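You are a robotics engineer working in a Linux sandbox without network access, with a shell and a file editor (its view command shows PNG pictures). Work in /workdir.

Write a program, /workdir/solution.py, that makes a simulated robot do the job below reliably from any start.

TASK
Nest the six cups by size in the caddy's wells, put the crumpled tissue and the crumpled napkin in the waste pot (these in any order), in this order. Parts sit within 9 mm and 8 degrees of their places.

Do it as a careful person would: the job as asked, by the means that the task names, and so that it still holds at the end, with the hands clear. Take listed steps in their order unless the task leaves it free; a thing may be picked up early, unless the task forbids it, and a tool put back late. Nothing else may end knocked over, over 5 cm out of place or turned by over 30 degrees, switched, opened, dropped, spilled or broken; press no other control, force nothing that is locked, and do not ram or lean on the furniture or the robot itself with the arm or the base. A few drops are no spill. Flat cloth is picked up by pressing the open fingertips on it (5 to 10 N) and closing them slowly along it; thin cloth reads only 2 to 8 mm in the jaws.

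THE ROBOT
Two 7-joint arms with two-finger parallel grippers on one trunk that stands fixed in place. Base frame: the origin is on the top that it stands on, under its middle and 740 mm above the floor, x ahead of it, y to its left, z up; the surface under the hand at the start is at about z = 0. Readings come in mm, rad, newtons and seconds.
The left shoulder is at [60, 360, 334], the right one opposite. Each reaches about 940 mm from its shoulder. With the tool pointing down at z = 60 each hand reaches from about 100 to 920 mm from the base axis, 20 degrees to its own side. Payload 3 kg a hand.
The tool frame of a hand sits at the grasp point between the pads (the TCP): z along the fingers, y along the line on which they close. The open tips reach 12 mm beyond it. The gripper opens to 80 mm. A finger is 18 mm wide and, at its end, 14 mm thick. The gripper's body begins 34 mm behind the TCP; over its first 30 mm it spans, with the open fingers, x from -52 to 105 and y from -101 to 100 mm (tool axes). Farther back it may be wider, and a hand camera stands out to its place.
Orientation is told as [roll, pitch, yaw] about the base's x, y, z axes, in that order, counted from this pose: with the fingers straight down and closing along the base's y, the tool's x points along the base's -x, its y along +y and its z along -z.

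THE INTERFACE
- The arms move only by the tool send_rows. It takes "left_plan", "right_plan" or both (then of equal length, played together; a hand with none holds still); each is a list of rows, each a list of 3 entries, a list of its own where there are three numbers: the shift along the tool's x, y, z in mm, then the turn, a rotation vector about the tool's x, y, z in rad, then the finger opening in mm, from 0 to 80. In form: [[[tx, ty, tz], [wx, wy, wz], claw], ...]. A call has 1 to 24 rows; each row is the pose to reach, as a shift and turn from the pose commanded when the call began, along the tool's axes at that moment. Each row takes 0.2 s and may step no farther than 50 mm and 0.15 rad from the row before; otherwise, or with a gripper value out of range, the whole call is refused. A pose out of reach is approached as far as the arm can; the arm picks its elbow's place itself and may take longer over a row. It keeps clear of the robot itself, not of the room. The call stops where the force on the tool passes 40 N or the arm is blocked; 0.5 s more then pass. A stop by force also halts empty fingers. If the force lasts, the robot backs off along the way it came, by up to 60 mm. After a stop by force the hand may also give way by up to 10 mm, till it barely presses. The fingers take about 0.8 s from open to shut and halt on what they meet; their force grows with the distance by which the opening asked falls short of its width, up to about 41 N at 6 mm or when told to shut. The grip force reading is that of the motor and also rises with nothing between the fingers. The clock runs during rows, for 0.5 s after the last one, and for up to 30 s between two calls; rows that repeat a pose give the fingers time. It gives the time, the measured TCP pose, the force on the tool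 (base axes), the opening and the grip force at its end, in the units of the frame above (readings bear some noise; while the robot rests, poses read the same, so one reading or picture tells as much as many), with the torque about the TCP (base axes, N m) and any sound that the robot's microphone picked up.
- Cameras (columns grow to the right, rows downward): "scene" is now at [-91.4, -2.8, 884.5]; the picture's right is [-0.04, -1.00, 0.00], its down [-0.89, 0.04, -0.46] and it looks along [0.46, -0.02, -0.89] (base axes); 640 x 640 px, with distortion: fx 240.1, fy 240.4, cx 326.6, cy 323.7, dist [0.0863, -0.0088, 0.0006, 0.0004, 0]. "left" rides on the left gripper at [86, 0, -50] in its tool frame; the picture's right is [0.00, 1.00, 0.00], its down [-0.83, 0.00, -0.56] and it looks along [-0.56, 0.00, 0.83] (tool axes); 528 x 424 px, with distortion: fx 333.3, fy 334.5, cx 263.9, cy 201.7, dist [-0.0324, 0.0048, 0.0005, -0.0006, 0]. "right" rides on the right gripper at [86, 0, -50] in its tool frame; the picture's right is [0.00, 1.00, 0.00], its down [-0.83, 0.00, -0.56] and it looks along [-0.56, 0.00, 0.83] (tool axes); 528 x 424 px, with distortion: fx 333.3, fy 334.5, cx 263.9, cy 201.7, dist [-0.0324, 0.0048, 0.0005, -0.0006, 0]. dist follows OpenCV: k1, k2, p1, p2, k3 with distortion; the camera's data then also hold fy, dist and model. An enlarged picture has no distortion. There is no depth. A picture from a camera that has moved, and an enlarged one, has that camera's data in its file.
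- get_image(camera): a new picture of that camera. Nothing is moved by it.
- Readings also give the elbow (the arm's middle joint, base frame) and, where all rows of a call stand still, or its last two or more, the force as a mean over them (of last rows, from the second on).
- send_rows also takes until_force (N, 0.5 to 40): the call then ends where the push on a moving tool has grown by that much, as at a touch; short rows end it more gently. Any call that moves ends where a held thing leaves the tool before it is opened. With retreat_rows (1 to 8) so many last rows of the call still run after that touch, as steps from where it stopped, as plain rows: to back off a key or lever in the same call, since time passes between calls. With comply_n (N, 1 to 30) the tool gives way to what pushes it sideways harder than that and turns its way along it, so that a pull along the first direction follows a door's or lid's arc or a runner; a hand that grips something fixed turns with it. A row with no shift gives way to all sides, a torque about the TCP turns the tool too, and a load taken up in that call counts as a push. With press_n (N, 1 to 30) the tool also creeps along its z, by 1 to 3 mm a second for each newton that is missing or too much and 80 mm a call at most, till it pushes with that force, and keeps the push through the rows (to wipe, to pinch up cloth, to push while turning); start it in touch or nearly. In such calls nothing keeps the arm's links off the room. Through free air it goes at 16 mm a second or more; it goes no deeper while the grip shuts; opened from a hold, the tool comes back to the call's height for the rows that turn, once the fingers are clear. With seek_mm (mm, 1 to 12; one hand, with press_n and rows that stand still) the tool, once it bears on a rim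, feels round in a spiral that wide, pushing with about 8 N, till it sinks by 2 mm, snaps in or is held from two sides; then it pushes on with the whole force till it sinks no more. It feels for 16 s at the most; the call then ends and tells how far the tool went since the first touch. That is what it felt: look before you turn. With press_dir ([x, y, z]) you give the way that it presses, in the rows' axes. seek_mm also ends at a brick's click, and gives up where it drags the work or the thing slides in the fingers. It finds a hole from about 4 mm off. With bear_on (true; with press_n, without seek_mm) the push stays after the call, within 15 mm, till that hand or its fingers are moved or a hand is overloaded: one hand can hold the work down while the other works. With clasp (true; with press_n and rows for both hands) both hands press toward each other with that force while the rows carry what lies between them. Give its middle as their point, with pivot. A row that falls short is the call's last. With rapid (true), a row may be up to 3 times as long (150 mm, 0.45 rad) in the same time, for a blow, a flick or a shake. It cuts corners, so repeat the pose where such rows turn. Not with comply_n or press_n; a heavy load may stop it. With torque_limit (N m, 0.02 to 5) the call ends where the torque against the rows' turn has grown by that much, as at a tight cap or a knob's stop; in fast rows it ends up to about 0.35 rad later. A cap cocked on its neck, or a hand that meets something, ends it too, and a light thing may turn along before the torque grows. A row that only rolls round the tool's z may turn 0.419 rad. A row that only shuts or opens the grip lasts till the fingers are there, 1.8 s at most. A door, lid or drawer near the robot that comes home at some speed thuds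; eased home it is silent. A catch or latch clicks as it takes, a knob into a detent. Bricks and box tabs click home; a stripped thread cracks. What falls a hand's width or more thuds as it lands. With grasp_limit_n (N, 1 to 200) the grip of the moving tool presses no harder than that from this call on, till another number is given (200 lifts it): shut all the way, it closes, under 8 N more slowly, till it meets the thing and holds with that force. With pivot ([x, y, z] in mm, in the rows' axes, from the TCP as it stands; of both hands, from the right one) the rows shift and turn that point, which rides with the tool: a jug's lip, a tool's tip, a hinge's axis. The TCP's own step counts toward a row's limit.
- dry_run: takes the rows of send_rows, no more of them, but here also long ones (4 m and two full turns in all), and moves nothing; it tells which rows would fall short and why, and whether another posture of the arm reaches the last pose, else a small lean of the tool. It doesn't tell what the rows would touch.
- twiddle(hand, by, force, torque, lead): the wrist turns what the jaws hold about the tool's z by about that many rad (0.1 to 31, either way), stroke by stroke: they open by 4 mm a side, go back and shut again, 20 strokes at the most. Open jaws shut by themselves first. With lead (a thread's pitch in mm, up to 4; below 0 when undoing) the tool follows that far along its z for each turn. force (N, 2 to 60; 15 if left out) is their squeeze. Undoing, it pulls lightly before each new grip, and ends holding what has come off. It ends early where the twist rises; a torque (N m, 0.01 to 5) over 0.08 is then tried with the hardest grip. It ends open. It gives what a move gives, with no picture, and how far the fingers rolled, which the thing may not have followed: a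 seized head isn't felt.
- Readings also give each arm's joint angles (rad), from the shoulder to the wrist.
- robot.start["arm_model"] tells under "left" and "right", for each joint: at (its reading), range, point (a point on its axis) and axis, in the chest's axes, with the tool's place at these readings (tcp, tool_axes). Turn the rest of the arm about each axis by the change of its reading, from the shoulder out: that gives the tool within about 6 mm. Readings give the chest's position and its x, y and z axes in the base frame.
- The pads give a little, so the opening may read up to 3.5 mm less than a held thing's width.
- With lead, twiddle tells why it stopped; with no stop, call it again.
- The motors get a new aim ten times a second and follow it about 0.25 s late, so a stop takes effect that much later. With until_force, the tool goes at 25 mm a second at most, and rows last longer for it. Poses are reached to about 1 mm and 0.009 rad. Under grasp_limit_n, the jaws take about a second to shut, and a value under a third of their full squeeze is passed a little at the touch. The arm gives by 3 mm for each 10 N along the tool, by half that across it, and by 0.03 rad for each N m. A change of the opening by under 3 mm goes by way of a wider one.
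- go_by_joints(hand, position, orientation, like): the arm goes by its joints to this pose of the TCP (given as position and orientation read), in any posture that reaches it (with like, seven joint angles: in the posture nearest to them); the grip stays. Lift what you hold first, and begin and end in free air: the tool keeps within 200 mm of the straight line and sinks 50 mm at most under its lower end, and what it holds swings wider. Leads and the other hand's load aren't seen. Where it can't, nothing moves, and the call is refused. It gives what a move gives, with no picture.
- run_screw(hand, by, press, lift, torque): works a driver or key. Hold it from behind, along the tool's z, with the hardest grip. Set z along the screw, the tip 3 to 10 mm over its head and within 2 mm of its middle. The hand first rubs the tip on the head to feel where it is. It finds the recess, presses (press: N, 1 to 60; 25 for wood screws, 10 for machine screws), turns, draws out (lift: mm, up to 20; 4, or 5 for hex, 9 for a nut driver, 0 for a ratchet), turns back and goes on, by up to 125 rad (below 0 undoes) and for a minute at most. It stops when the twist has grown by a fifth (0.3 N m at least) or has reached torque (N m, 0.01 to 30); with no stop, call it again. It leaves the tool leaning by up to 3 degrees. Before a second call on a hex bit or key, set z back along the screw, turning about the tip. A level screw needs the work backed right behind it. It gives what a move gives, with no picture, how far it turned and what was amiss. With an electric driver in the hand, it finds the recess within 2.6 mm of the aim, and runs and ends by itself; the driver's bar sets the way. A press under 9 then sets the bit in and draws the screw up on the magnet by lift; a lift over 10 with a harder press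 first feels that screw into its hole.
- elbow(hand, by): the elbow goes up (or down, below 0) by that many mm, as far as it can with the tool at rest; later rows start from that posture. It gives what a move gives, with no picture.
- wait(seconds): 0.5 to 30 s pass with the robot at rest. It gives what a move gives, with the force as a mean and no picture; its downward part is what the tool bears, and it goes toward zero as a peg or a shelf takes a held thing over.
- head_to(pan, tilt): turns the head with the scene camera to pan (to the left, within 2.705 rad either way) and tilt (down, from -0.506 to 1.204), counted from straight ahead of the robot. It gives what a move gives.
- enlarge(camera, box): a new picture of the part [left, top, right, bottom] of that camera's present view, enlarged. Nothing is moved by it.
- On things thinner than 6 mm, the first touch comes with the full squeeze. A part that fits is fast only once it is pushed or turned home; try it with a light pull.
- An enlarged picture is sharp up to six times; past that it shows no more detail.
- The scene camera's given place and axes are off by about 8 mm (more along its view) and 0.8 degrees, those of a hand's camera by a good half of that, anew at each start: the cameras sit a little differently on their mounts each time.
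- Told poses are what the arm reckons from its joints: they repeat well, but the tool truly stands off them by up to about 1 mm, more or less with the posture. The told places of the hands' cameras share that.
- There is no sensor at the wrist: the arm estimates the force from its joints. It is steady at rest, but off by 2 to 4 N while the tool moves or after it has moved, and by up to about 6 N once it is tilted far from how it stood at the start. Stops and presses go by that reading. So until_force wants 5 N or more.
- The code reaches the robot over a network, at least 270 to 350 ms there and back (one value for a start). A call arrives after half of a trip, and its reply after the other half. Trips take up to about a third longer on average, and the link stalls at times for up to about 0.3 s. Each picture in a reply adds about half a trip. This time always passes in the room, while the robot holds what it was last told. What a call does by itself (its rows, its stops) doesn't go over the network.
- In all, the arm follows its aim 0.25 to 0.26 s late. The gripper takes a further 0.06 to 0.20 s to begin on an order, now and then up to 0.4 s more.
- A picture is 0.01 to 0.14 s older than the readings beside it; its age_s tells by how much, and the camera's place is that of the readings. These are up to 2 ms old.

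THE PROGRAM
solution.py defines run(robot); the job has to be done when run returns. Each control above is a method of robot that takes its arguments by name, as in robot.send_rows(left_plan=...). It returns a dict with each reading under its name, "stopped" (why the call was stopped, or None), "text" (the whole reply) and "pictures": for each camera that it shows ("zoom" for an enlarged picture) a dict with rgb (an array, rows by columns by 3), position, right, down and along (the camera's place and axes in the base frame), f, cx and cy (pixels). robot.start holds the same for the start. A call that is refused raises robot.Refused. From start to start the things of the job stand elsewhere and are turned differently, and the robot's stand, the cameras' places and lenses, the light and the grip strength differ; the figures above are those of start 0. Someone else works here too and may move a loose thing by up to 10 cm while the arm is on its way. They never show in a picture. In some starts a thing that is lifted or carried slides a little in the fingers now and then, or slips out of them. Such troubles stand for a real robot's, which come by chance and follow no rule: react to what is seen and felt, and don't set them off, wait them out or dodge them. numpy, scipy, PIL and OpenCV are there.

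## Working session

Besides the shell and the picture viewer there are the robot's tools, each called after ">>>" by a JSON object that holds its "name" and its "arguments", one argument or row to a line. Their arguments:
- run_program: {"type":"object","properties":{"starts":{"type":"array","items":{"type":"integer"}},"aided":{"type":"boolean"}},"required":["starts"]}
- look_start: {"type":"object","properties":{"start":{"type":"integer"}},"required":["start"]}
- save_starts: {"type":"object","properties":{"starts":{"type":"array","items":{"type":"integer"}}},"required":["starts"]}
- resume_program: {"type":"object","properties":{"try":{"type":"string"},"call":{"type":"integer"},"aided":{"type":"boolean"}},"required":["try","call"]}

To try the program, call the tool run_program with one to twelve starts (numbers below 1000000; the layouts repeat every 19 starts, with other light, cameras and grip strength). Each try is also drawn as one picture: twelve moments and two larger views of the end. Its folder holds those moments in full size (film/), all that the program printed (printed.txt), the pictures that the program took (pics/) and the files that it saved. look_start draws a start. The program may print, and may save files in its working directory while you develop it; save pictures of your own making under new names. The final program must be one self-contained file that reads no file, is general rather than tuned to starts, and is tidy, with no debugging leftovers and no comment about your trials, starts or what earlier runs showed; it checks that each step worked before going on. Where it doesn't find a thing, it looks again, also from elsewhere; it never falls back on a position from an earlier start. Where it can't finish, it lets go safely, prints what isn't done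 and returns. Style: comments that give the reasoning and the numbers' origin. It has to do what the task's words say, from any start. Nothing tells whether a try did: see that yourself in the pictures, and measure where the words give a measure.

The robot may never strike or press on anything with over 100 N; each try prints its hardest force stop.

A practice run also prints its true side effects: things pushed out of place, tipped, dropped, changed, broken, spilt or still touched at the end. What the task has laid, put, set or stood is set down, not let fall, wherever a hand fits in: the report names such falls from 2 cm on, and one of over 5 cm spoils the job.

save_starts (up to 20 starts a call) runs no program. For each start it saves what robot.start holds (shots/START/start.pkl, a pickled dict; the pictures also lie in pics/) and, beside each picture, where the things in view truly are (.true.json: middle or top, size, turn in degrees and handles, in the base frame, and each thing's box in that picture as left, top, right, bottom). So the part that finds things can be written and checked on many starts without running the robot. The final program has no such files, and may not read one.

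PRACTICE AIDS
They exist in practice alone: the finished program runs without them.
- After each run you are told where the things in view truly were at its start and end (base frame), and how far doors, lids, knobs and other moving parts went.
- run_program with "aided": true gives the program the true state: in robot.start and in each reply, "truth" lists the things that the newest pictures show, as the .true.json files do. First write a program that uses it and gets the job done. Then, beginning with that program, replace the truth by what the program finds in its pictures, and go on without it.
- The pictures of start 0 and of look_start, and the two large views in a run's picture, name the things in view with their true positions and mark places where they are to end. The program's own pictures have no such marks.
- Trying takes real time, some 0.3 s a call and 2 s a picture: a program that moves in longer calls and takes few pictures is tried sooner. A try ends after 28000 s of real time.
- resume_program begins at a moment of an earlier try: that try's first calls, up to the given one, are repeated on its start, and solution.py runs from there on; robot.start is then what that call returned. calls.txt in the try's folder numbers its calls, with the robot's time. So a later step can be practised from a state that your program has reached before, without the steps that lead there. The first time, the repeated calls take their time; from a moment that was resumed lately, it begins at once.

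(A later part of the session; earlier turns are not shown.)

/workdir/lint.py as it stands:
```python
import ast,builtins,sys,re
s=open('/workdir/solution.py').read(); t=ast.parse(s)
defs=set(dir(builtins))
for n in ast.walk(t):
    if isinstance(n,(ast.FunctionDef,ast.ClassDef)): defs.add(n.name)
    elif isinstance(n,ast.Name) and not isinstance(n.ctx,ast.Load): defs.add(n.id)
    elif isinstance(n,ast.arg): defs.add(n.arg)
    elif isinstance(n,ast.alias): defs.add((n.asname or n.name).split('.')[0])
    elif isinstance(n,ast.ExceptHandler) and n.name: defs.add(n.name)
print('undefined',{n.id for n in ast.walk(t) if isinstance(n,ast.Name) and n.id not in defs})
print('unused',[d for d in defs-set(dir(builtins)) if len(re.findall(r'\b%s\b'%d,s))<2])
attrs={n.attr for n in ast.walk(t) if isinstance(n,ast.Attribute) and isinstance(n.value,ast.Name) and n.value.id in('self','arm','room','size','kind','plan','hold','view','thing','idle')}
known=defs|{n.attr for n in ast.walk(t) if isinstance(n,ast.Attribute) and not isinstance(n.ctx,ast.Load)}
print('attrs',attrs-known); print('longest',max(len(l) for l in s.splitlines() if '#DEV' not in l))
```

```bash
cd /workdir && cat src/d_arm.py src/e_room.py
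```

```text
# ---------------------------------------------------------------------------------------------
# Moving the arms
# ---------------------------------------------------------------------------------------------

DOWN = np.diag([-1.0, 1.0, -1.0])   # tool axes at orientation [0, 0, 0]
SIDE = {"left": 1.0, "right": -1.0}
CAMERA_PLACE = np.array([86.0, 0.0, -50.0])   # in the tool frame
CAMERA_SLANT = 0.595   # the hand camera's axis off the tool's z, toward the fingers
WRIST_BACK, WRIST_OFFSET = 207.0, 88.0   # from the arm model: TCP to wrist axis, and its side step
TOUCH = 7.0   # N; the force reading is off by up to 4 N while the tool moves


@dataclass(eq=False)
class Pose:
    """A TCP pose: fingers down, leaned, then turned by yaw (not wrapped, which keeps the wrist's
    winding). The lean turns with the hand, so a held cup stays upright while only yaw changes."""
    at: np.ndarray
    yaw: float
    lean: np.ndarray

    @cached_property
    def axes(self):
        return turn_z(self.yaw) @ Rotation.from_rotvec(self.lean).as_matrix() @ DOWN

    def moved(self, at):
        return Pose(np.array(at, float), self.yaw, self.lean)

    def at_height(self, z):
        return self.moved(lifted(self.at[:2], z))

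    def toward(self, other, share):
        return Pose(self.at + share * (other.at - self.at), self.yaw + share * (other.yaw - self.yaw),
                    self.lean + share * (other.lean - self.lean))

    def to_base(self, points):
        return self.at + points @ self.axes.T

    def to_tool(self, points):
        return (points - self.at) @ self.axes


def pitched(angle):
    """The lean that keeps the jaws' line level; above 0 it raises the camera's side of the hand."""
    return np.array([0.0, angle, 0.0])


class Arm:
    def __init__(self, robot, name):
        self.robot, self.name, self.side = robot, name, SIDE[name]
        self.chest = np.array(robot.start["chest position"])
        self.model = robot.start["arm_model"][name]
        self.shoulder = self.chest + self.model["point"][0]
        self.reply = robot.start
        self.opening = 80.0
        self.aim = self.measured(0.0)
        self.facing = None   # set while it is parked

    def reading(self, what):
        return np.array(self.reply[f"{self.name}_{what}"])

    @property
    def gap(self):
        return float(self.reading("finger_gap"))

    @property
    def holding(self):
        """Whether something keeps the fingers from the gap that they were told."""
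        return abs(self.gap - self.opening) > 1

    @property
    def slipped(self):
        """Whether the last call ended because the held thing got away."""
        return "left the tool" in (self.reply["stopped"] or "")

    def measured(self, near_yaw=None):
        near_yaw = self.aim.yaw if near_yaw is None else near_yaw
        turn = Rotation.from_euler("xyz", self.reading("orientation"))
        _, _, z, w = turn.as_quat()
        yaw = near_yaw + wrap(2 * np.arctan2(z, w) - near_yaw)
        return Pose(self.reading("position"), yaw, Rotation.from_matrix(turn_z(-yaw) @ turn.as_matrix()).as_rotvec())

    def forward(self, joints):
        """The TCP and the tool's axes at these joint angles."""
        turn, shift = np.eye(3), self.chest
        for angle, at, point, axis in zip(joints, self.model["at"], self.model["point"], self.model["axis"]):
            place = turn @ point + shift
            turn = turn @ Rotation.from_rotvec((angle - at) * np.array(axis)).as_matrix()
            shift = place - turn @ point
        return turn @ self.model["tcp"] + shift, turn @ np.array(self.model["tool_axes"]).T

    def bearing(self, at):
        return float(np.arctan2(at[1] - self.shoulder[1], at[0] - self.shoulder[0]))

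    def wound(self, at, yaw):
        """The same yaw, wound into the last joint's range, whose middle is 45 degrees inward."""
        middle = self.bearing(at) - self.side * np.pi / 4
        return middle + wrap(yaw - middle)

    def wrist(self, pose):
        """Where the wrist's joint is when it lies toward the shoulder, as it does in easy postures."""
        axis = pose.axes[:, 2]
        back = pose.at - WRIST_BACK * axis
        inward = np.cross(axis, np.cross(self.shoulder - back, axis))
        return back + WRIST_OFFSET * inward / np.linalg.norm(inward)

    def housing(self, pose):
        """The middles of balls that hold the wrist's housing, which stands out 130 on the arm's inner
        side. The arm may swing it round the tool's axis, and by far the most when it is folded tight."""
        axis, wrist = pose.axes[:, 2], self.wrist(pose)
        back = pose.at - WRIST_BACK * axis
        inner = np.cross(wrist - back, axis) * self.side * 80 / WRIST_OFFSET
        swing = np.interp(np.linalg.norm(wrist - self.shoulder), (280, 400), (1.1, 0.6))
        turns = Rotation.from_rotvec(np.linspace(-swing, swing, 7)[:, None] * axis)
        return back + np.vstack([turns.apply(wrist - back), turns.apply(wrist - back + inner)])

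    def strain(self, pose):
        """A rough cost of a pose for this arm, infinite where it is plainly out of reach.
        It only ranks candidates; dry_run has the last word."""
        wrist = self.wrist(pose)
        span = np.linalg.norm(wrist - self.shoulder)
        twist = abs(pose.yaw - self.bearing(pose.at) + self.side * np.pi / 4)
        # The elbow's range lets shoulder and wrist be 213 to 719 apart, and the arm gains some 25 more
        # at the near end by swinging the wrist aside. The last joint turns 2.86 either way.
        if not 175 < span < 712 or twist > 2.75:
            return np.inf
        # Unless the hand leans outward, that swing may bring the wrist's housing up against the arm's own foot.
        jams = span < 213 and self.side * (self.bearing(wrist) - self.bearing(pose.at)) < 0.02
        return (max(0, 290 - span) / 25 + max(0, 195 - span) / 3 + 2 * jams
                + max(0, span - 640) / 25 + max(0, twist - 1.6) ** 2)

    def rows(self, poses):
        rows, turn = [], np.zeros(3)
        for pose in poses:
            short = Rotation.from_matrix(self.aim.axes.T @ pose.axes).as_rotvec()
            # Past half a turn, the same pose has to be told the long way round to follow on smoothly.
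            long = short * (1 - 2 * np.pi / max(np.linalg.norm(short), 1e-9))
            turn = min(short, long, key=lambda way: np.linalg.norm(way - turn))
            rows.append([self.aim.to_tool(pose.at).tolist(), turn.tolist(), self.opening])
        return rows

    def between(self, start, goal, share):
        """A pose on the straight way, pushed outward where that would cut in toward the shoulder."""
        pose = start.toward(goal, share)
        least = min(330.0, apart(start.at, self.shoulder), apart(goal.at, self.shoulder))
        pose.at[:2] += (pose.at - self.shoulder)[:2] * max(0.0, least / apart(pose.at, self.shoulder) - 1)
        return pose

    def first_miss(self, *goals):
        """The index of the first of these poses that the arm can't follow from where it is, else None."""
        poses, owners, last = [], [], self.aim
        for index, goal in enumerate(goals):
            count = 1 + int(max(apart(goal.at, last.at) / 200, abs(goal.yaw - last.yaw) / 1.4))
            poses += [self.between(last, goal, (i + 1) / count) for i in range(count)]
            owners += [index] * count
            last = goal
        try:
            text = self.robot.dry_run(**{f"{self.name}_plan": self.rows(poses)})["text"]
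        except self.robot.Refused as why:
            LOG('dry refused %s' % why)  #DEV
            return len(goals) - 1
        if "fall short" in text: LOG('dry %s of %d: %s' % (self.name, len(poses), text[:230]), 2)  #DEV
        short = re.search(r"fall short\D*(\d+)", text)
        return owners[int(short[1]) - 1] if short else None

    def send(self, poses, **options):
        """Play one call's rows. True if the tool got to the last of them."""
        self.facing = None
        try:
            self.reply = self.robot.send_rows(**{f"{self.name}_plan": self.rows(poses)}, **options)
        except self.robot.Refused as refusal:
            raise Setback(f"a move of the {self.name} arm was refused ({refusal})")
        goal, now = poses[-1], self.measured(poses[-1].yaw)
        arrived = (not self.reply["stopped"] and np.linalg.norm(now.at - goal.at) < 6
                   and abs(now.yaw - goal.yaw) + np.linalg.norm(now.lean - goal.lean) < 0.06)
        CHECK_SWING(self, now)  #DEV
        if not arrived: LOG('short %s goal %s now %s: %s' % (self.name, goal.at.round(1), now.at.round(1), self.reply["stopped"]))  #DEV
        # Rows count from the commanded pose, which is not reported. After a stop it is the measured
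        # one; otherwise half of the difference is taken over, so that no offset can build up.
        self.aim = goal.toward(now, 0.5) if arrived else self.measured((self.aim.yaw + goal.yaw) / 2)
        return arrived

    def attempt(self, goal, step=45.0, **options):
        """Move to a pose, easing in and out. True if it got there without a stop."""
        start = self.aim
        turn = abs(goal.yaw - start.yaw) + np.linalg.norm(goal.lean - start.lean)
        way = np.array([self.between(start, goal, share).at for share in np.linspace(0, 1, 21)])
        length = 20 * np.linalg.norm(np.diff(way, axis=0), axis=1).max()
        count = int(max(length, turn / 0.003) / step) + 1   # a row may go 50 mm and 0.15 rad
        shares = np.cumsum([0.4] + [1.0] * count + [0.4] if count > 1 else [1.0])
        poses = [self.between(start, goal, share) for share in shares / shares[-1]]
        return all(self.send(poses[i:i + 24], **options) for i in range(0, len(poses), 24))

    def go(self, goal, step=45.0, **options):
        if not self.attempt(goal, step, **options):
            raise Setback(f"the {self.name} arm stopped short ({self.reply['stopped'] or 'out of reach'})")

    def rise(self, z):
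        if self.aim.at[2] < z - 1:
            self.attempt(self.aim.at_height(z), step=30.0)

    def carry(self, goal, step=35.0):
        self.go(goal, step)
        if not self.holding:
            raise Setback(f"the {self.name} hand has lost what it held")

    def lower(self, goal):
        """Move over a pose, then down to it, stopping at a touch. Returns how far it stopped short."""
        self.go(goal.at_height(self.aim.at[2]), step=25.0)
        self.attempt(goal, step=20.0, until_force=TOUCH)
        return self.measured().at[2] - goal.at[2]

    def press(self, force):
        """Push straight down for 2 s from where the tool touches. Then take the load off, or the arm,
        which gives by 0.3 mm a newton, would spring down once the fingers let go."""
        self.send([self.aim] * 10, press_n=force, press_dir=self.aim.to_tool(self.aim.at - UP).tolist())
        rest = self.measured()
        LOG('under load z %.1f force %s' % (rest.at[2], self.reading("force")))  #DEV
        self.aim = rest.at_height(rest.at[2] - 0.3 * self.reading("force")[2])
        self.attempt(rest)

    def fingers(self, opening, **options):
        self.opening = float(np.clip(opening, 0, 80))
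        aim = self.aim
        if self.send([aim], **options):
            self.aim = aim

    def park(self, facing=None):
        """Stand the upper arm upright, with the hand high and swung outward: clear of the head
        camera's view and of the other arm. Joints 1 and 3 then share an axis, so the shoulder's
        wide housing can be turned to show its slim side toward the heading `facing`."""
        outward = self.side * 0.55
        facing = outward if facing is None else float(np.clip(facing, -1.5, 1.5))
        if self.facing is not None and abs(facing - self.facing) < 0.15:
            return
        # The last joint differs with the facing, as a move to the very same pose is skipped.
        joints = [-self.side * facing, 0.0, -self.side * (outward - facing), 1.55, 0.0, 1.59, 0.5 * facing]
        at, axes = self.forward(joints)
        if self.facing is None:
            # Most of the way goes in a straight line: by joints the hand would swing out as far as the wall.
            self.rise(250.0)   # the large stack is 196 high
            self.attempt(Pose(at - 60 * UP, outward, pitched(0.0)))
        with suppress(self.robot.Refused):
            self.reply = self.robot.go_by_joints(
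                hand=self.name, position=at.tolist(), like=joints,
                orientation=Rotation.from_matrix(axes @ DOWN).as_euler("xyz").tolist())
            self.aim = self.measured(outward)
        if apart(self.aim.at, at) > 20: LOG('park failed %s' % self.name)  #DEV
        self.facing = facing if apart(self.aim.at, at) < 20 else None

    def viewpoint(self, target, yaw, slant, height):
        """The pose at that height from which the hand camera sees target, slant off the vertical."""
        pose = Pose(np.zeros(3), self.wound(target, yaw), pitched(CAMERA_SLANT - slant))
        camera = pose.to_base(CAMERA_PLACE)
        reach = (height + camera[2]) * np.tan(slant - 0.06)   # a little farther from the fingers
        return pose.moved(lifted(target - camera[:2] - reach * unit(yaw), height))

    def hide_fingers(self, view):
        """Leave them out of a picture, with a margin: 21 wide, 15 thick at the tip and 27 at the hand's body."""
        for side in (-1, 1):
            view.hide(self.measured().to_base(np.array([[x, side * (self.gap / 2 + y), z] for x in (-13, 13)
                                                        for y, z in ((-2, 15), (17, 15), (-2, -34), (32, -34))])))
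        return view


# ---------------------------------------------------------------------------------------------
# What stands where, and the room that it leaves for a hand
# ---------------------------------------------------------------------------------------------


def block(xs, ys, zs):
    """Points that fill a box, at most 15 mm apart."""
    sides = [np.linspace(a, b, int((b - a) / 15) + 2) for a, b in (xs, ys, zs)]
    return np.stack(np.meshgrid(*sides), -1).reshape(-1, 3)


def column_distance(points, columns):
    """From each point to the nearest of some upright cylinders (x, y, radius, top), below 0 inside."""
    x, y, radius, top = np.array(columns, float).T
    beside, above = np.hypot(points[:, :1] - x, points[:, 1:2] - y) - radius, points[:, 2:] - top
    return (np.hypot(np.maximum(beside, 0), np.maximum(above, 0)) + np.minimum(np.maximum(beside, above), 0)).min(1)


# The hand without its fingers, in the tool frame: as told, and measured where nothing was told.
HAND = np.concatenate([
    block((-31, 31), (-103, 103), (-110, -33)),   # the gripper's body
    block((-55, -40), (-18, 18), (-86, -44)),   # the box on its back
    block((40, 113), (-17, 17), (-89, -47)),   # the camera on its stalk
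    lifted(95 * around(24), -112.0),   # the arm's last link, whichever way its bulge points
    lifted(60 * around(12), -200.0)])
HOUSING_RADIUS = 58.0
OPEN_FINGERS = np.array([[x, side * (WAD.free / 2 + y), z] for side in (-1, 1) for x in (-10, 10)
                         for y, z in ((0, 12), (15, 12), (15, -6), (27, -24))])


class Room:
    def __init__(self, arms):
        self.arms = arms
        # As columns: the camera's post with its clamp, and each arm's plate and upright links.
        self.own = [(0, 0, 30, 900), (0, 0, 55, 80), (55, 0, 40, 40)] + [
            (*arm.shoulder[:2], radius, top) for arm in arms for radius, top in ((105, 30), (80, 150), (65, 650))]
        self.caddy = None
        self.loose = []   # the things on the table
        self.done = dict.fromkeys(ORDER, 0)   # how many are in the caddy

    def things(self, kind):
        return [thing for thing in self.loose if thing.kind is kind]

    def missing(self, kind):
        return kind.count - self.done[kind] - len(self.things(kind))

    def seat(self, size):
        """The height of the next cup's foot."""
        return BOARD_TOP + self.done[size] * size.pitch

    def mouth(self, size):
        """The radius and height of the ring that the next cup enters: the well's or the top cup's."""
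        if self.done[size]:
            return size.radius, self.seat(size) - size.pitch + size.height
        return size.well_radius, size.well_height

    def columns(self, skip=None):
        """The loose things and the two stacks."""
        found = [(*thing.at, thing.kind.radius + 2, thing.kind.height + 2) for thing in self.loose if thing is not skip]
        for size in (SMALL, LARGE):
            radius, top = self.mouth(size)
            found.append((*self.caddy.place(size.well_u), radius + 2, top + 2))
        return found

    def tallest(self):
        return max(top for *_, top in self.columns() + [(POT_TOP,)])

    def distance(self, points, skip=None):
        """From each point to the nearest thing or the wall."""
        local = lifted(self.caddy.local(points[:, :2]), points[:, 2])
        # The wall is at least 730 ahead, and well behind the farthest thing.
        wall = max([720.0] + [thing.at[0] + 115 for thing in self.loose])
        return np.min([column_distance(points, self.columns(skip)), wall - points[:, 0],
                       box_distance(local, (*BOARD, BOARD_TOP)), box_distance(local - [POT_U, 0, 0], (*POT, POT_TOP))], axis=0)

    def clearance(self, arm, pose, skip=None, shape=HAND):
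        """Everything stands on the table, so what is clear at a pose is clear straight above it too."""
        points = pose.to_base(shape)
        gaps = self.distance(np.vstack([points, arm.housing(pose)]), skip)
        return min(gaps[:len(points)].min(), gaps[len(points):].min() - HOUSING_RADIUS, points[:len(HAND), 2].min())

    def cost(self, arm, pose, travel, skip=None, shape=HAND):
        """How awkward it is to come down to a pose from the travel height; infinite under 6 mm of room."""
        strain = max(arm.strain(pose), arm.strain(pose.at_height(travel)))
        room = self.clearance(arm, pose, skip, shape) if strain < np.inf else 0
        if room < 6:
            return np.inf
        # The arm keeps clear of the robot by itself, but near it a refusal is likely. Dry runs put the
        # limit for the wrist and the last link at about 210 from the other arm's upright axis.
        own = column_distance(np.vstack([pose.to_base(HAND), arm.wrist(pose)]), self.own)
        own = min(own[:-1].min(), own[-1] - 75)
        across = min(apart(point, other.shoulder) for other in self.arms if other is not arm
                     for point in (arm.wrist(pose), pose.at - 112 * pose.axes[:, 2]))
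        leaning = 6 * pose.lean @ pose.lean - 5 * min(0, pose.lean[1]) + 30 * max(0, pose.lean[1] - 0.55)
        return strain + leaning + (max(0, 30 - room) / 9) ** 2 + max(0, 30 - own) / 8 + (max(0, 255 - across) / 14) ** 2

    def in_sight(self, view, thing):
        """Whether the picture has to show a thing that is there: framed, and with nothing in the way."""
        top = lifted(thing.at + thing.kind.radius * around(8), thing.kind.height)
        rays = top + np.linspace(0.02, 0.9, 40)[:, None, None] * (view.position - top)
        rays = rays[rays[..., 0] > 60]   # the head camera looks past its own post
        return (view.shown(top) == 1 and (self.distance(rays, thing) > 0).all() and (column_distance(rays, self.own) > 0).all()
                and all((np.linalg.norm(rays - arm.shoulder, axis=1) > 175).all() for arm in self.arms))

    def note(self, view, kind, seen):
        """Take over what a picture shows of a kind, and keep what it couldn't have shown.
        From afar the tissue is easily missed, so a wad is kept in any case."""
        unseen = [old for old in self.things(kind) if all(apart(old.at, new.at) > 30 for new in seen)
                  and (kind is WAD or not self.in_sight(view, old))]
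        wanted = kind.count - self.done[kind]
        if len(seen) + len(unseen) > wanted:   # one has been moved: most likely the nearest
            unseen.sort(key=lambda old: -min((apart(old.at, new.at) for new in seen), default=0))
        self.loose = [thing for thing in self.loose if thing.kind is not kind] + (seen + unseen)[:wanted]

    def take_stock(self, view, low, high):
        """Find the loose things in a picture, the tall ones first, as they hide what is behind them.
        Returns the cups' rims. What was found is left out of the picture from then on."""
        view.hide(self.caddy.corners(0, np.add(BOARD, 4), 0, BOARD_TOP))
        view.hide(self.caddy.corners(POT_U, np.add(POT, 4), 0, POT_TOP + 2))
        for size in (SMALL, LARGE):
            (radius, top), well = self.mouth(size), self.caddy.place(size.well_u)
            view.hide(cone(lifted(well, BOARD_TOP), size.well_radius + 4, lifted(well, top + 2), radius + 6))
        rims = []
        for size in (LARGE, SMALL):
            found = find_rings(view, size.radius, size.height, low, high)
            self.note(view, size, [Thing(size, ring.at) for ring in found])
            rims += found
            for cup in self.things(size):
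                view.hide(cone(lifted(cup.at, 0), size.foot + 4, lifted(cup.at, size.height + 1), size.radius + 4))
        # The seams on the robot's shoulders and the bolts on its plates look creased too.
        for arm in self.arms:
            view.hide(cone(arm.shoulder - 60 * UP, 80.0, arm.shoulder + 60 * UP, 80.0))
        self.note(view, WAD, [wad for wad in find_wads(view, low, high)
                              if all(apart(wad.at, column) > column[2] + 15 for column in self.own)])
        return rims

    def free_spots(self, thing):
        """Places where a thing could stand with room for a hand, the nearest to the table's middle first."""
        spots = grid([280, -400], [601, 401], 40.0).reshape(-1, 2)
        rooms = np.minimum(self.distance(lifted(spots, 5.0), thing), column_distance(lifted(spots, 5.0), self.own))
        spots = [spot for spot, room in zip(spots, rooms) if room > thing.kind.radius + 45 and apart(spot, thing.at) > 100
                 and all(apart(spot, other.at) > 150 for other in self.loose if other is not thing)]
        return sorted(spots, key=lambda spot: apart(spot, MIDDLE))
```

```bash
cd /workdir && cat src/f_job.py src/z_dev.py build.py lg.sh
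```

```text
# ---------------------------------------------------------------------------------------------
# The job
# ---------------------------------------------------------------------------------------------

YAWS = np.arange(24) * np.pi / 12
# Leaning the camera's side down by more than 0.2 would show it a held cup's rim edge on.
CUP_LEANS = np.array([pitched(angle) for angle in (0.0, 0.15, 0.3, -0.18)])
STEEP_LEANS = np.array([pitched(angle) for angle in (0.43, 0.55, 0.65)])   # too poor a hold and view for nesting
WAD_LEANS = np.array([pitched(angle) for angle in (0.0, 0.15, 0.3, 0.45, 0.6, -0.15, -0.3, -0.45)])
POT_LEANS = np.array([[roll, pitch, 0] for roll in (0.0, 0.12, -0.12) for pitch in (0.0, 0.1, 0.2, 0.3, 0.4)])
SPREAD = 3.5   # the gap asked beyond the touch: presses with about 20 N and leaves the cup round
WAD_GRIP_N = 15.0   # holds a wad without flattening it
SEATING_N = 30.0   # brings a large cup that sticks to within 2 mm of its seat
DRY_RUNS = 24   # for one plan
ROUNDS, PATIENCE = 40, 7   # rounds in all, and failed ones in a row, before giving up


@dataclass
class Plan:
    cost: float
    arm: Arm
    thing: Thing
    pick: Pose
    place: Pose
    travel: float   # the TCP's height on the way
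    spot: np.ndarray   # where on the table the thing is to go; None for the caddy


@dataclass
class Hold:
    """How a cup hangs on the fingers."""
    size: CupSize
    hang: float   # from the TCP down to its foot
    rim: float   # from its foot up to where the camera sees its rim, up to 4 mm off; None if unseen


class Job:
    def __init__(self, robot):
        self.robot = robot
        self.arms = [Arm(robot, name) for name in SIDE]
        self.room = Room(self.arms)
        self.mounts = {camera: np.zeros(6) for camera in ("scene", *SIDE)}
        self.setbacks = dict.fromkeys(self.arms, 0)
        self.doubt = False   # whether the stacks have to be counted afresh

    # ----- Looking -----

    def head_view(self):
        """The table in two enlargements; the plain picture has only 4 mm a pixel there."""
        whole = View("scene", self.robot.start["pictures"]["scene"])
        low, high = TABLE
        corners = whole.project(np.array([[x, y, z] for x in (low[0], high[0]) for y in (low[1], high[1]) for z in (0, 100)]))
        left, right = corners[:, 0].min(), corners[:, 0].max()
        row, side = (corners[:, 1].min() + corners[:, 1].max()) / 2, (right - left) / 2 + 4
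        tiles = [self.robot.enlarge(camera="scene", box=[int(x), int(row - side / 2), int(x) + int(side), int(row - side / 2) + int(side)])
                 for x in (left, right - side)]
        return View("scene", joined(*(tile["pictures"]["zoom"] for tile in tiles))).mounted(self.mounts["scene"])

    def picture(self, arm):
        return View(arm.name, self.robot.get_image(camera=arm.name)["pictures"][arm.name]).mounted(self.mounts[arm.name])

    def hand_view(self, arm):
        return arm.hide_fingers(self.picture(arm))

    def look_from(self, arm, target, yaw, slant, height):
        """A picture of target from about that direction; None if the arm can't get there."""
        for other in self.arms:
            if other is not arm:
                other.park()
        arm.rise(self.room.tallest() + 50)
        height = max(height, self.room.tallest() + 55)
        for turn in (0.0, 0.45, -0.45, 0.9, -0.9):
            pose = arm.viewpoint(target, yaw + turn, slant, height)
            if arm.strain(pose) < 4 and self.room.clearance(arm, pose) > 30 and arm.first_miss(pose) is None:
                arm.opening = 80.0
                arm.go(pose)
                return self.hand_view(arm)

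    def search_views(self, arm, height):
        """Pictures from above of this arm's half of the table, first of what its shoulder hides."""
        for x, y, turn in ((250, 380, -1.6), (520, 300, -0.6), (220, 130, 0.0), (560, 30, 0.0), (300, 450, 1.2)):
            target = np.array([x, arm.side * y], float)
            view = self.look_from(arm, target, arm.bearing(target) + arm.side * turn, 0.25, height)
            if view:
                yield view

    def find_caddy(self):
        """Park the arms and find the caddy; returns the picture that shows it."""
        for _ in range(2):
            for arm in self.arms:
                arm.park()
            view = self.head_view()
            caddy = find_caddy(view, *TABLE)
            if caddy:
                self.room.caddy = caddy
                return view
        raise Setback("the caddy is not to be seen")

    def well_rings(self, view, caddy):
        rings = [trace_ring(view, caddy.place(size.well_u), size.well_radius, size.well_height, 6.0, 0.5)
                 for size in (SMALL, LARGE)]
        return [ring for ring in rings if ring]

    def calibrate(self):
        """Correct the three cameras' mounts: a foot has only 5 mm of play in its well. Each hand looks
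        at the wells from three sides, heights and slants, and at the cups on its half of the table."""
        room = self.room
        view = self.find_caddy()
        rings = self.well_rings(view, room.caddy) + room.take_stock(view, *TABLE)
        for arm in self.arms:
            for turn, slant, height in ((-1.7, 0.15, 230.0), (-0.5, 0.5, 225.0), (0.9, 0.25, 300.0)):
                at = room.caddy.at
                view = self.look_from(arm, at, arm.bearing(at) + arm.side * turn, slant, height)
                caddy = view and find_caddy(view, at - 120, at + 120)
                if caddy:
                    room.caddy = caddy
                    rings += self.well_rings(view, caddy) + room.take_stock(view, *TABLE)
            for view in islice(self.search_views(arm, 360.0), 2):
                rings += room.take_stock(view, *TABLE)
        self.mounts, misfit = fit_mounts(rings)
        LOG('calibrated %d rings misfit %.2f %s' % (len(rings), misfit, [(c, sum(r.view.camera == c for r in rings)) for c in self.mounts]))  #DEV
        _pk.dump(self.mounts, open('mounts.pkl', 'wb'))  #DEV
        if misfit > 1.5 or any(sum(ring.view.camera == camera for ring in rings) < 4 for camera in self.mounts):
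            raise Setback("the cameras don't agree yet")

    def recount(self):
        """Count both stacks afresh from above: a cup that is missed may have dropped into its place."""
        room = self.room
        for size in (SMALL, LARGE):
            well = room.caddy.place(size.well_u)
            for arm in sorted(self.arms, key=lambda arm: abs(apart(well, arm.shoulder) - 450)):
                view = self.look_from(arm, well, arm.bearing(well), 0.15, room.mouth(size)[1] + 100)
                count = count_stack(view, size, well) if view else 0
                LOG('recount %s %d' % (size.name, count))  #DEV
                if count or (view and not room.done[size]):
                    room.done[size] = count
                    break
            else:
                raise Setback(f"the stack of {size.name}s is not to be seen")
        self.doubt = False

    def survey(self, kinds):
        """Bring the places up to date. What the head camera misses of these kinds, the hands search for."""
        room = self.room
        room.take_stock(self.find_caddy(), *TABLE)
        if self.doubt:
            self.recount()
            room.take_stock(self.find_caddy(), *TABLE)
        views = chain.from_iterable(self.search_views(arm, height) for height in (360.0, 260.0) for arm in self.arms)
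        while any(room.missing(kind) for kind in kinds):
            view = next(views, None)
            if view is None:
                self.doubt = True
                break
            LOG('searching')  #DEV
            room.take_stock(view, *TABLE)
        for arm in self.arms:
            arm.park()
        CHECK_ROOM(self.room)  #DEV

    # ----- Planning -----

    def travel_height(self, kind):
        """High enough for what hangs under the hand to pass 22 mm over everything."""
        return max(250.0, self.room.tallest() + kind.height + 22)

    def rated(self, arm, at, yaws, leans, travel, **how):
        """The usable poses at a place, each with its cost."""
        poses = [Pose(at, arm.wound(at, yaw), lean) for yaw in yaws for lean in leans]
        costs = [self.room.cost(arm, pose, travel, **how) for pose in poses]
        return {pose: cost for pose, cost in zip(poses, costs) if cost < np.inf}

    def picks(self, arm, thing, leans, travel):
        """The usable poses for taking hold of a thing."""
        kind = thing.kind
        at = lifted(thing.at, kind.height - kind.depth)
        if kind is not WAD:
            return self.rated(arm, at, YAWS, leans, travel, skip=thing)
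        picks = self.rated(arm, at, YAWS, leans, travel, skip=thing, shape=np.vstack([HAND, OPEN_FINGERS]))
        # The narrower the grip, the deeper the fingers can go into the pot.
        return {pose: cost + (thing.width(pose.yaw + np.pi / 2) - 35) / 4 for pose, cost in picks.items()}

    def pot_places(self, arm, travel):
        """The jaws only fit along the pot's long side, and the stacks beside it want the hand leaned
        away. The first wad goes to the far wall, the second beside it, onto its shoulder."""
        u, lowest = ((10.0, 48.0), (-8.0, 57.0))[self.room.done[WAD]]
        at, yaw, places = self.room.caddy.place(POT_U + u), self.room.caddy.yaw, {}
        for z, turn in product((lowest, lowest + 5, 70.0), (0, 1)):
            rated = self.rated(arm, lifted(at, z), [yaw + turn * np.pi], (-1) ** turn * POT_LEANS, travel)
            places |= {pose: cost + (z - lowest) / 2.5 + 15 * abs(pose.lean[0]) for pose, cost in rated.items()}
        return places

    def places(self, arm, thing, leans, travel, spot=None):
        """The usable poses for setting a thing down on a spot of the table, else in the caddy."""
        room, kind = self.room, thing.kind
        if spot is not None:
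            return self.picks(arm, replace(thing, at=spot), leans, travel)
        if kind is WAD:
            return self.pot_places(arm, travel)
        at = lifted(room.caddy.place(kind.well_u), room.seat(kind) + kind.height - kind.depth)
        return self.rated(arm, at, YAWS, leans, travel, skip=thing)

    def plan(self, things, arms, spot=None):
        """The easiest way to move one of these things that an arm can really follow, or None.
        A cup has to keep its lean from pick to place."""
        options = []
        for arm, thing in product(arms, things):
            travel = self.travel_height(thing.kind)
            cup_leans = CUP_LEANS if spot is None else np.vstack([CUP_LEANS, STEEP_LEANS])
            for leans in [WAD_LEANS] if thing.kind is WAD else cup_leans[:, None]:
                picks = self.picks(arm, thing, leans, travel)
                options.append((arm, thing, travel, picks, picks and self.places(arm, thing, leans, travel, spot)))
        return self.choose(options, spot)

    def first_miss(self, plan):
        """Park the other arm, and dry-run a plan: the pick or place that the arm can't follow, else None."""
        arm, (idle,) = plan.arm, set(self.arms) - {plan.arm}
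        nearest = min(plan.pick.at, plan.place.at, key=lambda at: apart(at, idle.shoulder))
        idle.park(idle.bearing(nearest) if apart(nearest, idle.shoulder) < 300 else None)
        # The other arm halts a real move some 10 mm sooner than a dry run, so poses are tried nearer to it.
        # A plan from the parked pose needs 5 mm more, to leave room for mending it on the way.
        margin = 15.0 if arm.facing is None else 20.0
        pick, place = (pose.moved(pose.at - lifted(margin * unit(idle.bearing(pose.at)), 0.0))
                       if apart(pose.at, idle.shoulder) < 400 else pose for pose in (plan.pick, plan.place))
        over_pick, over_place = pick.at_height(plan.travel), place.at_height(plan.travel)
        miss = arm.first_miss(over_pick, pick, over_pick, over_place, place)
        return None if miss is None else plan.pick if miss < 3 else plan.place

    def choose(self, options, spot):
        """Try the best pairs of pick and place in dry runs. A refused pose also counts against that
        arm's other poses there, most against the like ones, so that unlike ways get their turn."""
        for tries in range(DRY_RUNS):
            plans = [Plan(picks[pick] + places[place] + 0.1 * abs(pick.yaw - place.yaw) + self.setbacks[arm]
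                          + apart(pick.at, arm.shoulder) / 1000, arm, thing, pick, place, travel, spot)
                     for arm, thing, travel, picks, places in options
                     for pick, place in product(sorted(picks, key=picks.get)[:8], sorted(places, key=places.get)[:8])]
            if not plans:
                return None
            plan = min(plans, key=lambda plan: plan.cost)
            refused = self.first_miss(plan)
            if refused is None:
                LOG('plan %s %s at %s cost %.1f pick yaw %.2f lean %.2f room %.0f place yaw %.2f lean %s z %.0f room %.0f refusals %d spot %s' % (plan.arm.name, plan.thing.kind.name, plan.thing.at.round(), plan.cost, plan.pick.yaw, plan.pick.lean[1], self.room.clearance(plan.arm, plan.pick, plan.thing), plan.place.yaw, plan.place.lean[:2].round(2), plan.place.at[2], self.room.clearance(plan.arm, plan.place, plan.thing), tries, spot))  #DEV
                return plan
            for poses in (poses for option in options if option[0] is plan.arm for poses in option[3:]):
                poses.pop(refused, None)
                for pose in poses:
                    unlike = np.append((pose.lean - refused.lean) / 0.1, pose.yaw - refused.yaw)
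                    poses[pose] += (0.8 + 3 * np.exp(-unlike @ unlike)) * (apart(pose.at, refused.at) < 25)

    def onward(self, plan, spot):
        """With the thing in hand: rise, and mend the plan to end on a spot of the table, else in the caddy."""
        arm = plan.arm
        arm.rise(plan.travel)
        leans = WAD_LEANS if plan.thing.kind is WAD else [plan.pick.lean]
        places = self.places(arm, plan.thing, leans, plan.travel, spot)
        onward = self.choose([(arm, plan.thing, plan.travel, {arm.aim: 0.0}, places)], spot)
        if onward is None:
            raise Setback(f"the {arm.name} arm has no clear way to set the {plan.thing.kind.name} down")
        return replace(plan, place=onward.place, spot=spot)

    def make_way(self, things):
        """A plan that makes one of these things easier to take to the caddy, or None: set aside a large
        cup that crowds it or its well, or else set the thing itself down where both arms reach it."""
        for thing in things:
            ends = [thing.at, self.room.caddy.place(SMALL.well_u)]
            crowding = [cup for cup in self.room.things(LARGE)
                        if thing.kind is SMALL and min(apart(cup.at, end) for end in ends) < 160]
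            for mover in crowding + [thing] * (apart(thing.at, MIDDLE) > 130):
                for spot in self.room.free_spots(mover)[:6:2]:
< truncated lines 271-328 >
...      arm, size = plan.arm, plan.thing.kind
        if arm.lower(plan.pick) > 3:
            raise Setback(f"the fingers don't get down into the {size.name}")
        arm.fingers(size.touch + SPREAD)
        if not arm.holding:
            raise Setback(f"the fingers are not in the {size.name}")
        # The spread fingers have centred the cup on themselves; it still stands on the table.
        # At a steep lean the camera is right over the rim's near side, and can't tell its height.
        pose, steep = arm.measured(), plan.pick.lean[1] >= STEEP_LEANS[0, 1]
        rim = None if steep else find_held_rim(self.picture(arm), size, lifted(pose.at[:2], size.height))
        LOG('spread gap %.1f bias %s' % (arm.gap, rim and rim - size.height), 2)  #DEV
        hold = Hold(size, pose.at[2], rim if rim and abs(rim - size.height) < 7 else None)
        # The next look is taken just off the table, where a poor hold would do no harm.
        arm.carry(pose.at_height(pose.at[2] + 15), step=10.0)
        hold, _ = self.see_hold(arm, hold)
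        if hold.hang > pose.at[2] + 5:
            arm.lower(plan.pick)
            raise Setback(f"the {size.name} slides off the fingers")
        return hold

    def pick_wad(self, plan):
        arm = plan.arm
        if arm.lower(plan.pick) > 4:
            raise Setback("the fingers don't get down beside the wad")
        arm.fingers(0.0, grasp_limit_n=WAD_GRIP_N)
        LOG('wad gap %.1f' % arm.gap, 2)  #DEV
        # Through its middle a wad reads 32 or more. Squeezed out to one side, it would catch on the pot's edge.
        if arm.gap < 28 or arm.slipped:
            raise Setback("the wad is not well in the jaws")

    # ----- Setting down -----

    def see_mouth(self, view, size, near):
        """The middle of the ring that the cup is to enter. None if the caddy has been moved."""
        radius, top = self.room.mouth(size)
        ring = trace_ring(view, near, radius, top, 6.0)
        LOG('mouth %s' % (ring and (ring.at.round(1), (ring.at - near).round(1), round(ring.radius - radius, 2), round(ring.share, 2)),), 2)  #DEV
        if ring and abs(ring.radius - radius) < 1.5:
            return ring.at

    def refind_caddy(self, plan):
        """With a thing in hand: find the caddy again, and a pose for setting the thing down in it."""
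        room = self.room
        plan.arm.rise(plan.travel)
        room.caddy = find_caddy(self.hand_view(plan.arm), room.caddy.at - 130, room.caddy.at + 130) or room.caddy
        return self.onward(plan, None)

    def nest(self, plan, hold):
        """Carry a held cup to just over its well or stack, and seat it there."""
        arm, size, room = plan.arm, hold.size, self.room
        for _ in range(3):
            arm.carry(plan.place.at_height(plan.travel))
            hold, view = self.see_hold(arm, hold)
            mouth = self.see_mouth(view, size, room.caddy.place(size.well_u))
            if mouth is not None:
                arm.carry(plan.place.moved(lifted(mouth, room.mouth(size)[1] + 12 + hold.hang)), step=25.0)
                # From here the cup hides half of the mouth, so this look only tells that it is still there.
                hold, view = self.see_hold(arm, hold)
                again = self.see_mouth(view, size, mouth)
                if again is not None and apart(again, mouth) < 4:
                    return self.seat(arm, size, plan.place.moved(lifted(mouth, room.seat(size) + hold.hang)))
            plan = self.refind_caddy(plan)
        raise Setback(f"the place for the {size.name} is not to be seen")

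    def seat(self, arm, size, home):
        """Lower the cup home by touch, let go, and check that the stack has grown by one nested cup."""
        room = self.room
        # Aiming 1 mm under the seat keeps the push small, though a stop comes 0.25 s late.
        short = arm.lower(home.at_height(home.at[2] - 1))
        LOG('seated short %.1f force %s' % (short, arm.reading('force')), 2)  #DEV
        if short > 17:   # on the well's edge it would be 22, on a rim 57
            raise Setback(f"the {size.name} doesn't go into its place")
        # The walls rub before a cup is home: by up to 3 mm a small one, which does no harm, and 5 a large one.
        if size is LARGE and short > 5:
            arm.press(SEATING_N)
            LOG('pressed z %.1f to %.1f force %s' % (arm.measured().at[2], arm.measured().at[2] - home.at[2] + 1, arm.reading('force')), 2)  #DEV
        arm.fingers(size.free)
        arm.go(arm.aim.at_height(room.seat(size) + size.height + 90), step=25.0)
        if count_stack(self.hand_view(arm), size, room.caddy.place(size.well_u)) != room.done[size] + 1:
            raise Setback(f"the {size.name} isn't seen in its stack")
        room.done[size] += 1

    def bin(self, plan):
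        """Carry a held wad to just over the pot, and put it in."""
        arm = plan.arm
        for _ in range(3):
            arm.carry(plan.place.at_height(plan.travel))
            plan = self.refind_caddy(plan)
            arm.carry(plan.place.at_height(plan.travel))
            before = self.picture(arm)
            arm.attempt(plan.place.at_height(POT_TOP + 40), step=25.0)
            # A wad that slips out from here on may well land in the pot; the check at the end will tell.
            if arm.slipped or pot_in_place(self.hand_view(arm), self.room.caddy):
                return self.leave_in_pot(plan, before)
        raise Setback("the waste pot is not to be seen")

    def leave_in_pot(self, plan, before):
        """Lower the wad as far as the fingers fit, let go, and check that it has stayed in the pot."""
        arm, room = plan.arm, self.room
        # A finger is 14.5 thick up to 6 behind the TCP and then gains 0.66 a mm. Opened by 4, both
        # have to fit the pot's 90 with 4 to spare, or they would wedge and lift the caddy.
        slim, spare = POT_TOP - 6, (86 - 4 - arm.gap) / 2 - 14.5
        short = arm.lower(plan.place.at_height(max(plan.place.at[2], slim - max(spare, 0) / 0.66)))
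        LOG('pot gap %.1f z %.1f short %.1f' % (arm.gap, arm.aim.at[2], short))  #DEV
        if short > 3 and arm.aim.at[2] > POT_TOP and not arm.slipped:   # lower down, the wad under the TCP is surely inside
            raise Setback("the wad has caught on the pot's edge")
        arm.fingers(arm.gap + 4)
        arm.rise(slim + 3)
        arm.fingers(52.0)   # with only their slim ends in the pot, the fingers can clear the wad's creases
        arm.go(plan.place.at_height(plan.travel), step=20.0)
        change = pot_change(before, self.picture(arm), room.caddy)
        arm.fingers(0.0, grasp_limit_n=WAD_GRIP_N)
        if arm.holding or change < 400:   # a wad covers 1000 mm²
            raise Setback("the wad hasn't stayed in the pot")
        room.done[WAD] += 1

    def set_down(self, plan):
        """Set a held thing down on the table."""
        arm, place = plan.arm, plan.place
        arm.carry(place.at_height(plan.travel))
        arm.carry(place.at_height(place.at[2] + 25), step=25.0)
        if arm.lower(place.at_height(place.at[2] - 1)) > 13:   # a thing can't have slid by more
            raise Setback(f"something is under the {plan.thing.kind.name}")
        arm.fingers(plan.thing.kind.free)
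        self.room.loose.append(replace(plan.thing, at=plan.spot))

    def put_back(self, plan):
        """After a setback, get rid of what is still in the hand: where it was, else on a free spot,
        and at worst on whatever is straight below."""
        arm = plan.arm
        for spot in [plan.thing.at, *self.room.free_spots(plan.thing)[:6:2]]:
            with suppress(Setback):
                if arm.holding:
                    self.set_down(self.onward(plan, spot))
            if arm.opening == plan.thing.kind.free:
                return
        if arm.holding:
            arm.lower(arm.aim.at_height(plan.pick.at[2]))
            arm.fingers(plan.thing.kind.free)

    def move(self, plan):
        """Pick a thing up and take it where the plan says. Whatever happens, the hand ends empty."""
        arm, kind = plan.arm, plan.thing.kind
        try:
            hold = self.pick_wad(plan) if kind is WAD else self.pick_cup(plan)
        except Setback:
            arm.fingers(kind.free)
            raise
        self.room.loose.remove(plan.thing)
        try:
            arm.carry(arm.aim.at_height(plan.travel), step=30.0)
            if plan.spot is not None:
                self.set_down(plan)
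            elif kind is WAD:
                self.bin(plan)
            else:
                self.nest(plan, hold)
        except Setback:
            LOG('carry setback: %s' % (__import__('sys').exc_info()[1],))  #DEV
            self.doubt = kind is not WAD
            self.put_back(plan)
            raise

    # ----- The whole -----

    def one_round(self, kind, failures):
        # Cups that aren't accounted for could be hit; wads are too low for that.
        self.survey({SMALL, LARGE, kind})
        things = self.room.things(kind)
        if not things:
            raise Setback(f"no further {kind.name} is to be seen")
        # What has gone wrong twice in a row may well go better from another place.
        plan = (failures in (2, 4) and self.make_way(things)) or self.plan(things, self.arms) or self.make_way(things)
        if plan is None:
            raise Setback(f"no arm has a clear way to a {kind.name}")
        try:
            self.move(self.approach(plan))
        except Setback:
            self.setbacks[plan.arm] += 0.3   # in time the other arm gets a turn
            raise

    def unfinished(self):
        return [kind for kind in ORDER if self.room.done[kind] < kind.count]

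    def work(self):
        calibrated, checked, failures = False, False, 0
        for _ in range(ROUNDS):
            try:
                if not calibrated:
                    self.calibrate()
                    calibrated = True
                if self.unfinished():
                    self.one_round(self.unfinished()[0], failures)
                else:
                    self.find_caddy()
                    self.recount()
                    checked = not self.unfinished()
                failures = 0
            except Setback as why:
                print(f"Setback: {why}.")
                failures += 1
            if checked or failures == PATIENCE:
                break
        for arm in self.arms:
            arm.park()
        for kind in self.unfinished():
            print(f"Not done: only {self.room.done[kind]} of the {kind.count} {kind.name}s are in the caddy.")
        print("The job is done." if checked else "The job could not be finished and checked.")


def run(robot):
    robot = SPY(robot)  #DEV
    Job(robot).work()

import pickle as _pk
_S = {'t': 0.0, 'truth': [], 'n': 0, 'log': open('log.txt', 'w') if __name__ != 'vis' else None}
def LOG(text, level=1):
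    if _S['log'] is None: return
    line = '%6.1f #%d %s' % (_S['t'], _S['n'], str(text).replace('np.float64', '').replace('array', '').replace('\n', ' '))
    _S['log'].write(line + '\n'); _S['log'].flush()
_print = print
def print(*a):
    LOG(' '.join(map(str, a))); _print(*a)
class SPY:
    def __init__(s, r): s.r, s.start, s.Refused = r, r.start, r.Refused
    def __getattr__(s, n):
        def f(**k):
            _S['n'] += 1
            rep = getattr(s.r, n)(**k)
            _S['t'] = rep.get('time_s', _S['t'])
            if rep.get('truth'):
                _S['truth'] = rep['truth'] + ([o for o in _S['truth'] if o not in rep['truth']] if n == 'enlarge' and _S.get('last') == 'enlarge' else [])
            _S['last'] = n
            if n in ('get_image', 'enlarge'):
                import sys; fr = sys._getframe(); tags = []
                while fr: tags.append(fr.f_code.co_name); fr = fr.f_back
                p = list(rep['pictures'].values())[0]
                _S.setdefault('pics', []).append(dict(n=_S['n'], position=p['position'], cx=p['cx'], tags=tags[1:7], truth=rep.get('truth'), rep={a: b for a, b in rep.items() if a not in ('pictures', 'truth', 'text')}))
                _pk.dump(_S['pics'], open('pics.pkl', 'wb'))
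            if rep.get('stopped') and 'as much as was asked' not in rep['stopped']: LOG('STOP %s %s' % (n, rep['stopped']))
            if 'thud' in rep.get('text', '') or 'ound' in rep.get('text', '').replace('round', ''): LOG('TEXT ' + rep['text'][:300])
            return rep
        return f
def _near(kind, at):
    key = {'small cup': 'small', 'large cup': 'large', 'paper wad': 'crumpled', 'caddy': 'caddy'}[kind]
    c = [o for o in _S['truth'] if key in o['name']]
    return min(c, key=lambda o: apart(o['centre'], at)) if c else None
def CHECK_THING(t):
    o = _near(t.kind.name, t.at)
    LOG('seen %s %s err %s' % (t.kind.name, t.at.round(1), o and (t.at - o['centre'][:2]).round(1)), 2)
def CHECK_ROOM(room):
    o = _near('caddy', room.caddy.at)
    out = 'survey caddy %s %.0f err %s' % (room.caddy.at.round(), np.degrees(wrap(room.caddy.yaw)), o and ((room.caddy.at - o['centre'][:2]).round(), round(np.degrees(wrap(room.caddy.yaw - np.radians(o['yaw']))), 1)))
    for t in room.loose:
        o = _near(t.kind.name, t.at); out += ' %s%s%s' % (t.kind.name[0], t.at.round().astype(int), 'e%.0f' % apart(o['centre'], t.at) if o else '')
    LOG(out)
def CHECK_HOLD(size, rim, foot):
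    o = _near(size.name, rim)
    if o and abs(o['centre'][2] - (rim + foot)[2] / 2) < 40: LOG('   true: mid err %s tilt %s (seen %.1f) foot z err %.1f' % (((rim + foot) / 2 - o['centre']).round(1), o['tilt'], np.degrees(apart(rim, foot) / size.height), foot[2] - o['foot_top_z'][0]), 2)
def CHECK_SWING(arm, pose):
    turn, shift, out = np.eye(3), arm.chest, []
    for angle, at, point, axis in zip(arm.reading("joint angles"), arm.model["at"], arm.model["point"], arm.model["axis"]):
        place = turn @ point + shift; out.append(place)
        turn = turn @ Rotation.from_rotvec((angle - at) * np.array(axis)).as_matrix()
        shift = place - turn @ point
    axis = pose.axes[:, 2]; back = pose.at - WRIST_BACK * axis; m, r = arm.wrist(pose) - back, out[5] - back
    _S.setdefault('swing', []).append((_S['n'], arm.side, *pose.at, pose.yaw, pose.lean[1], np.linalg.norm(m + back - arm.shoulder), np.arctan2(np.cross(m, r) @ axis, m @ r), *arm.reading("joint angles"), *out[3]))
    np.save('swing.npy', np.array(_S['swing']))
import sys,re
parts=['a_head','b_things','c_view','d_arm','e_room','f_job']
s=''.join(open(f'/workdir/src/{p}.py').read() for p in parts)
if 'final' in sys.argv:
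    s=''.join(l for l in s.splitlines(True) if not l.rstrip().endswith('#DEV'))
    s=re.sub(r'Refused as why:\n(?!.*why)','Refused:\n',s)
else: s+=open('/workdir/src/z_dev.py').read()
open('/workdir/solution.py','w').write(s); compile(s,'solution.py','exec'); print(len(s.splitlines()),'lines')
#!/bin/bash
# lg.sh RUN [extra grep -v]
grep -v "score\|contrast\|survey\|short r\|short l\|wall ${2:+\|$2}" runs/$1/log.txt | cut -c1-${W:-170}
```

```bash
cd /workdir && sed -n 262,335p src/f_job.py; python3 build.py final && python3 lint.py; awk 'length>120{print FILENAME": "FNR": "length}' solution.py
```

```text
    def make_way(self, things):
        """A plan that makes one of these things easier to take to the caddy, or None: set aside a large
        cup that crowds it or its well, or else set the thing itself down where both arms reach it."""
        for thing in things:
            ends = [thing.at, self.room.caddy.place(SMALL.well_u)]
            crowding = [cup for cup in self.room.things(LARGE)
                        if thing.kind is SMALL and min(apart(cup.at, end) for end in ends) < 160]
            for mover in crowding + [thing] * (apart(thing.at, MIDDLE) > 130):
                for spot in self.room.free_spots(mover)[:6:2]:
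                    plan = self.plan([mover], self.arms, spot)
                    if plan:
                        return plan

    # ----- Taking hold -----

    def confirm(self, arm, thing, neighbours=False):
        """Look for a thing where it was. Someone may have moved it, or a neighbour, meanwhile."""
        view, room = self.hand_view(arm), self.room
        room.loose.remove(thing)
        again = find_again(view, thing)
        if neighbours:
            room.take_stock(view, thing.at - 160, thing.at + 160)
        for new in room.things(thing.kind):
            if apart(new.at, thing.at) < 20:
                CHECK_THING(new)  #DEV
                return new
        if again is None:
            raise Setback(f"the {thing.kind.name} is no longer where it was")
        room.loose.append(again)
        CHECK_THING(again)  #DEV
        return again

    def approach(self, plan):
        """Come down until the fingertips are 14 mm over a wad or 28 over a cup, looking on the way.
        Returns the plan, with the thing's place as seen from there."""
        arm, kind = plan.arm, plan.thing.kind
        arm.opening = kind.free
        over = plan.pick.at_height(plan.travel)
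        arm.go(over)
        if over.lean[1] < 0:   # what is straight under the hand would then be out of the picture
            back = (plan.travel - kind.height) * np.tan(over.lean[1]) * unit(over.yaw)
            arm.attempt(over.moved(over.at + lifted(back, 0.0)))
        thing = self.confirm(arm, plan.thing, neighbours=True)
        if kind is WAD or self.room.clearance(arm, plan.pick, thing) < 6:   # only now is a wad's width well seen
            plan = self.plan([thing], [arm], plan.spot)
            if plan is None:
                raise Setback(f"there is no room round the {kind.name}")
        arm.go(plan.pick.moved(lifted(thing.at, plan.travel)))
        arm.go(plan.pick.moved(lifted(thing.at, kind.height + (26 if kind is WAD else 40))), step=25.0)
        thing = self.confirm(arm, thing)
        return replace(plan, thing=thing, pick=plan.pick.moved(lifted(thing.at, plan.pick.at[2])))

    def see_hold(self, arm, hold):
        """See how far the cup has slid down the fingers.
        Returns the hold, and the picture with cup and fingers left out."""
        size, tcp, view = hold.size, arm.measured().at, self.picture(arm)
        rim = tcp + ((hold.rim or size.height) - hold.hang) * UP
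        seen = hold.rim and find_held_rim(view, size, rim)
        LOG('hold slid %s gap %.1f' % (seen and round(rim[2] - seen, 1), arm.gap), 2)  #DEV
        if seen and abs(rim[2] - seen) > 2:   # less is the measurement's own scatter
            hold, rim = replace(hold, hang=hold.hang + rim[2] - seen), lifted(rim[:2], seen)
        CHECK_HOLD(size, tcp + (size.height - hold.hang) * UP, tcp - hold.hang * UP)  #DEV
        view.hide(cone(tcp - hold.hang * UP, size.foot + 1.5, rim, size.radius + 3))
        return hold, arm.hide_fingers(view)

    def pick_cup(self, plan):
        arm, size = plan.arm, plan.thing.kind
        if arm.lower(plan.pick) > 3:
            raise Setback(f"the fingers don't get down into the {size.name}")
        arm.fingers(size.touch + SPREAD)
        if not arm.holding:
            raise Setback(f"the fingers are not in the {size.name}")
        # The spread fingers have centred the cup on themselves; it still stands on the table.
        # At a steep lean the camera is right over the rim's near side, and can't tell its height.
1385 lines
undefined set()
unused []
attrs set()
longest 139
solution.py: 270: 133
solution.py: 361: 124
solution.py: 793: 127
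solution.py: 821: 127
solution.py: 860: 122
solution.py: 916: 126
solution.py: 919: 139
solution.py: 924: 121
solution.py: 1279: 124
```

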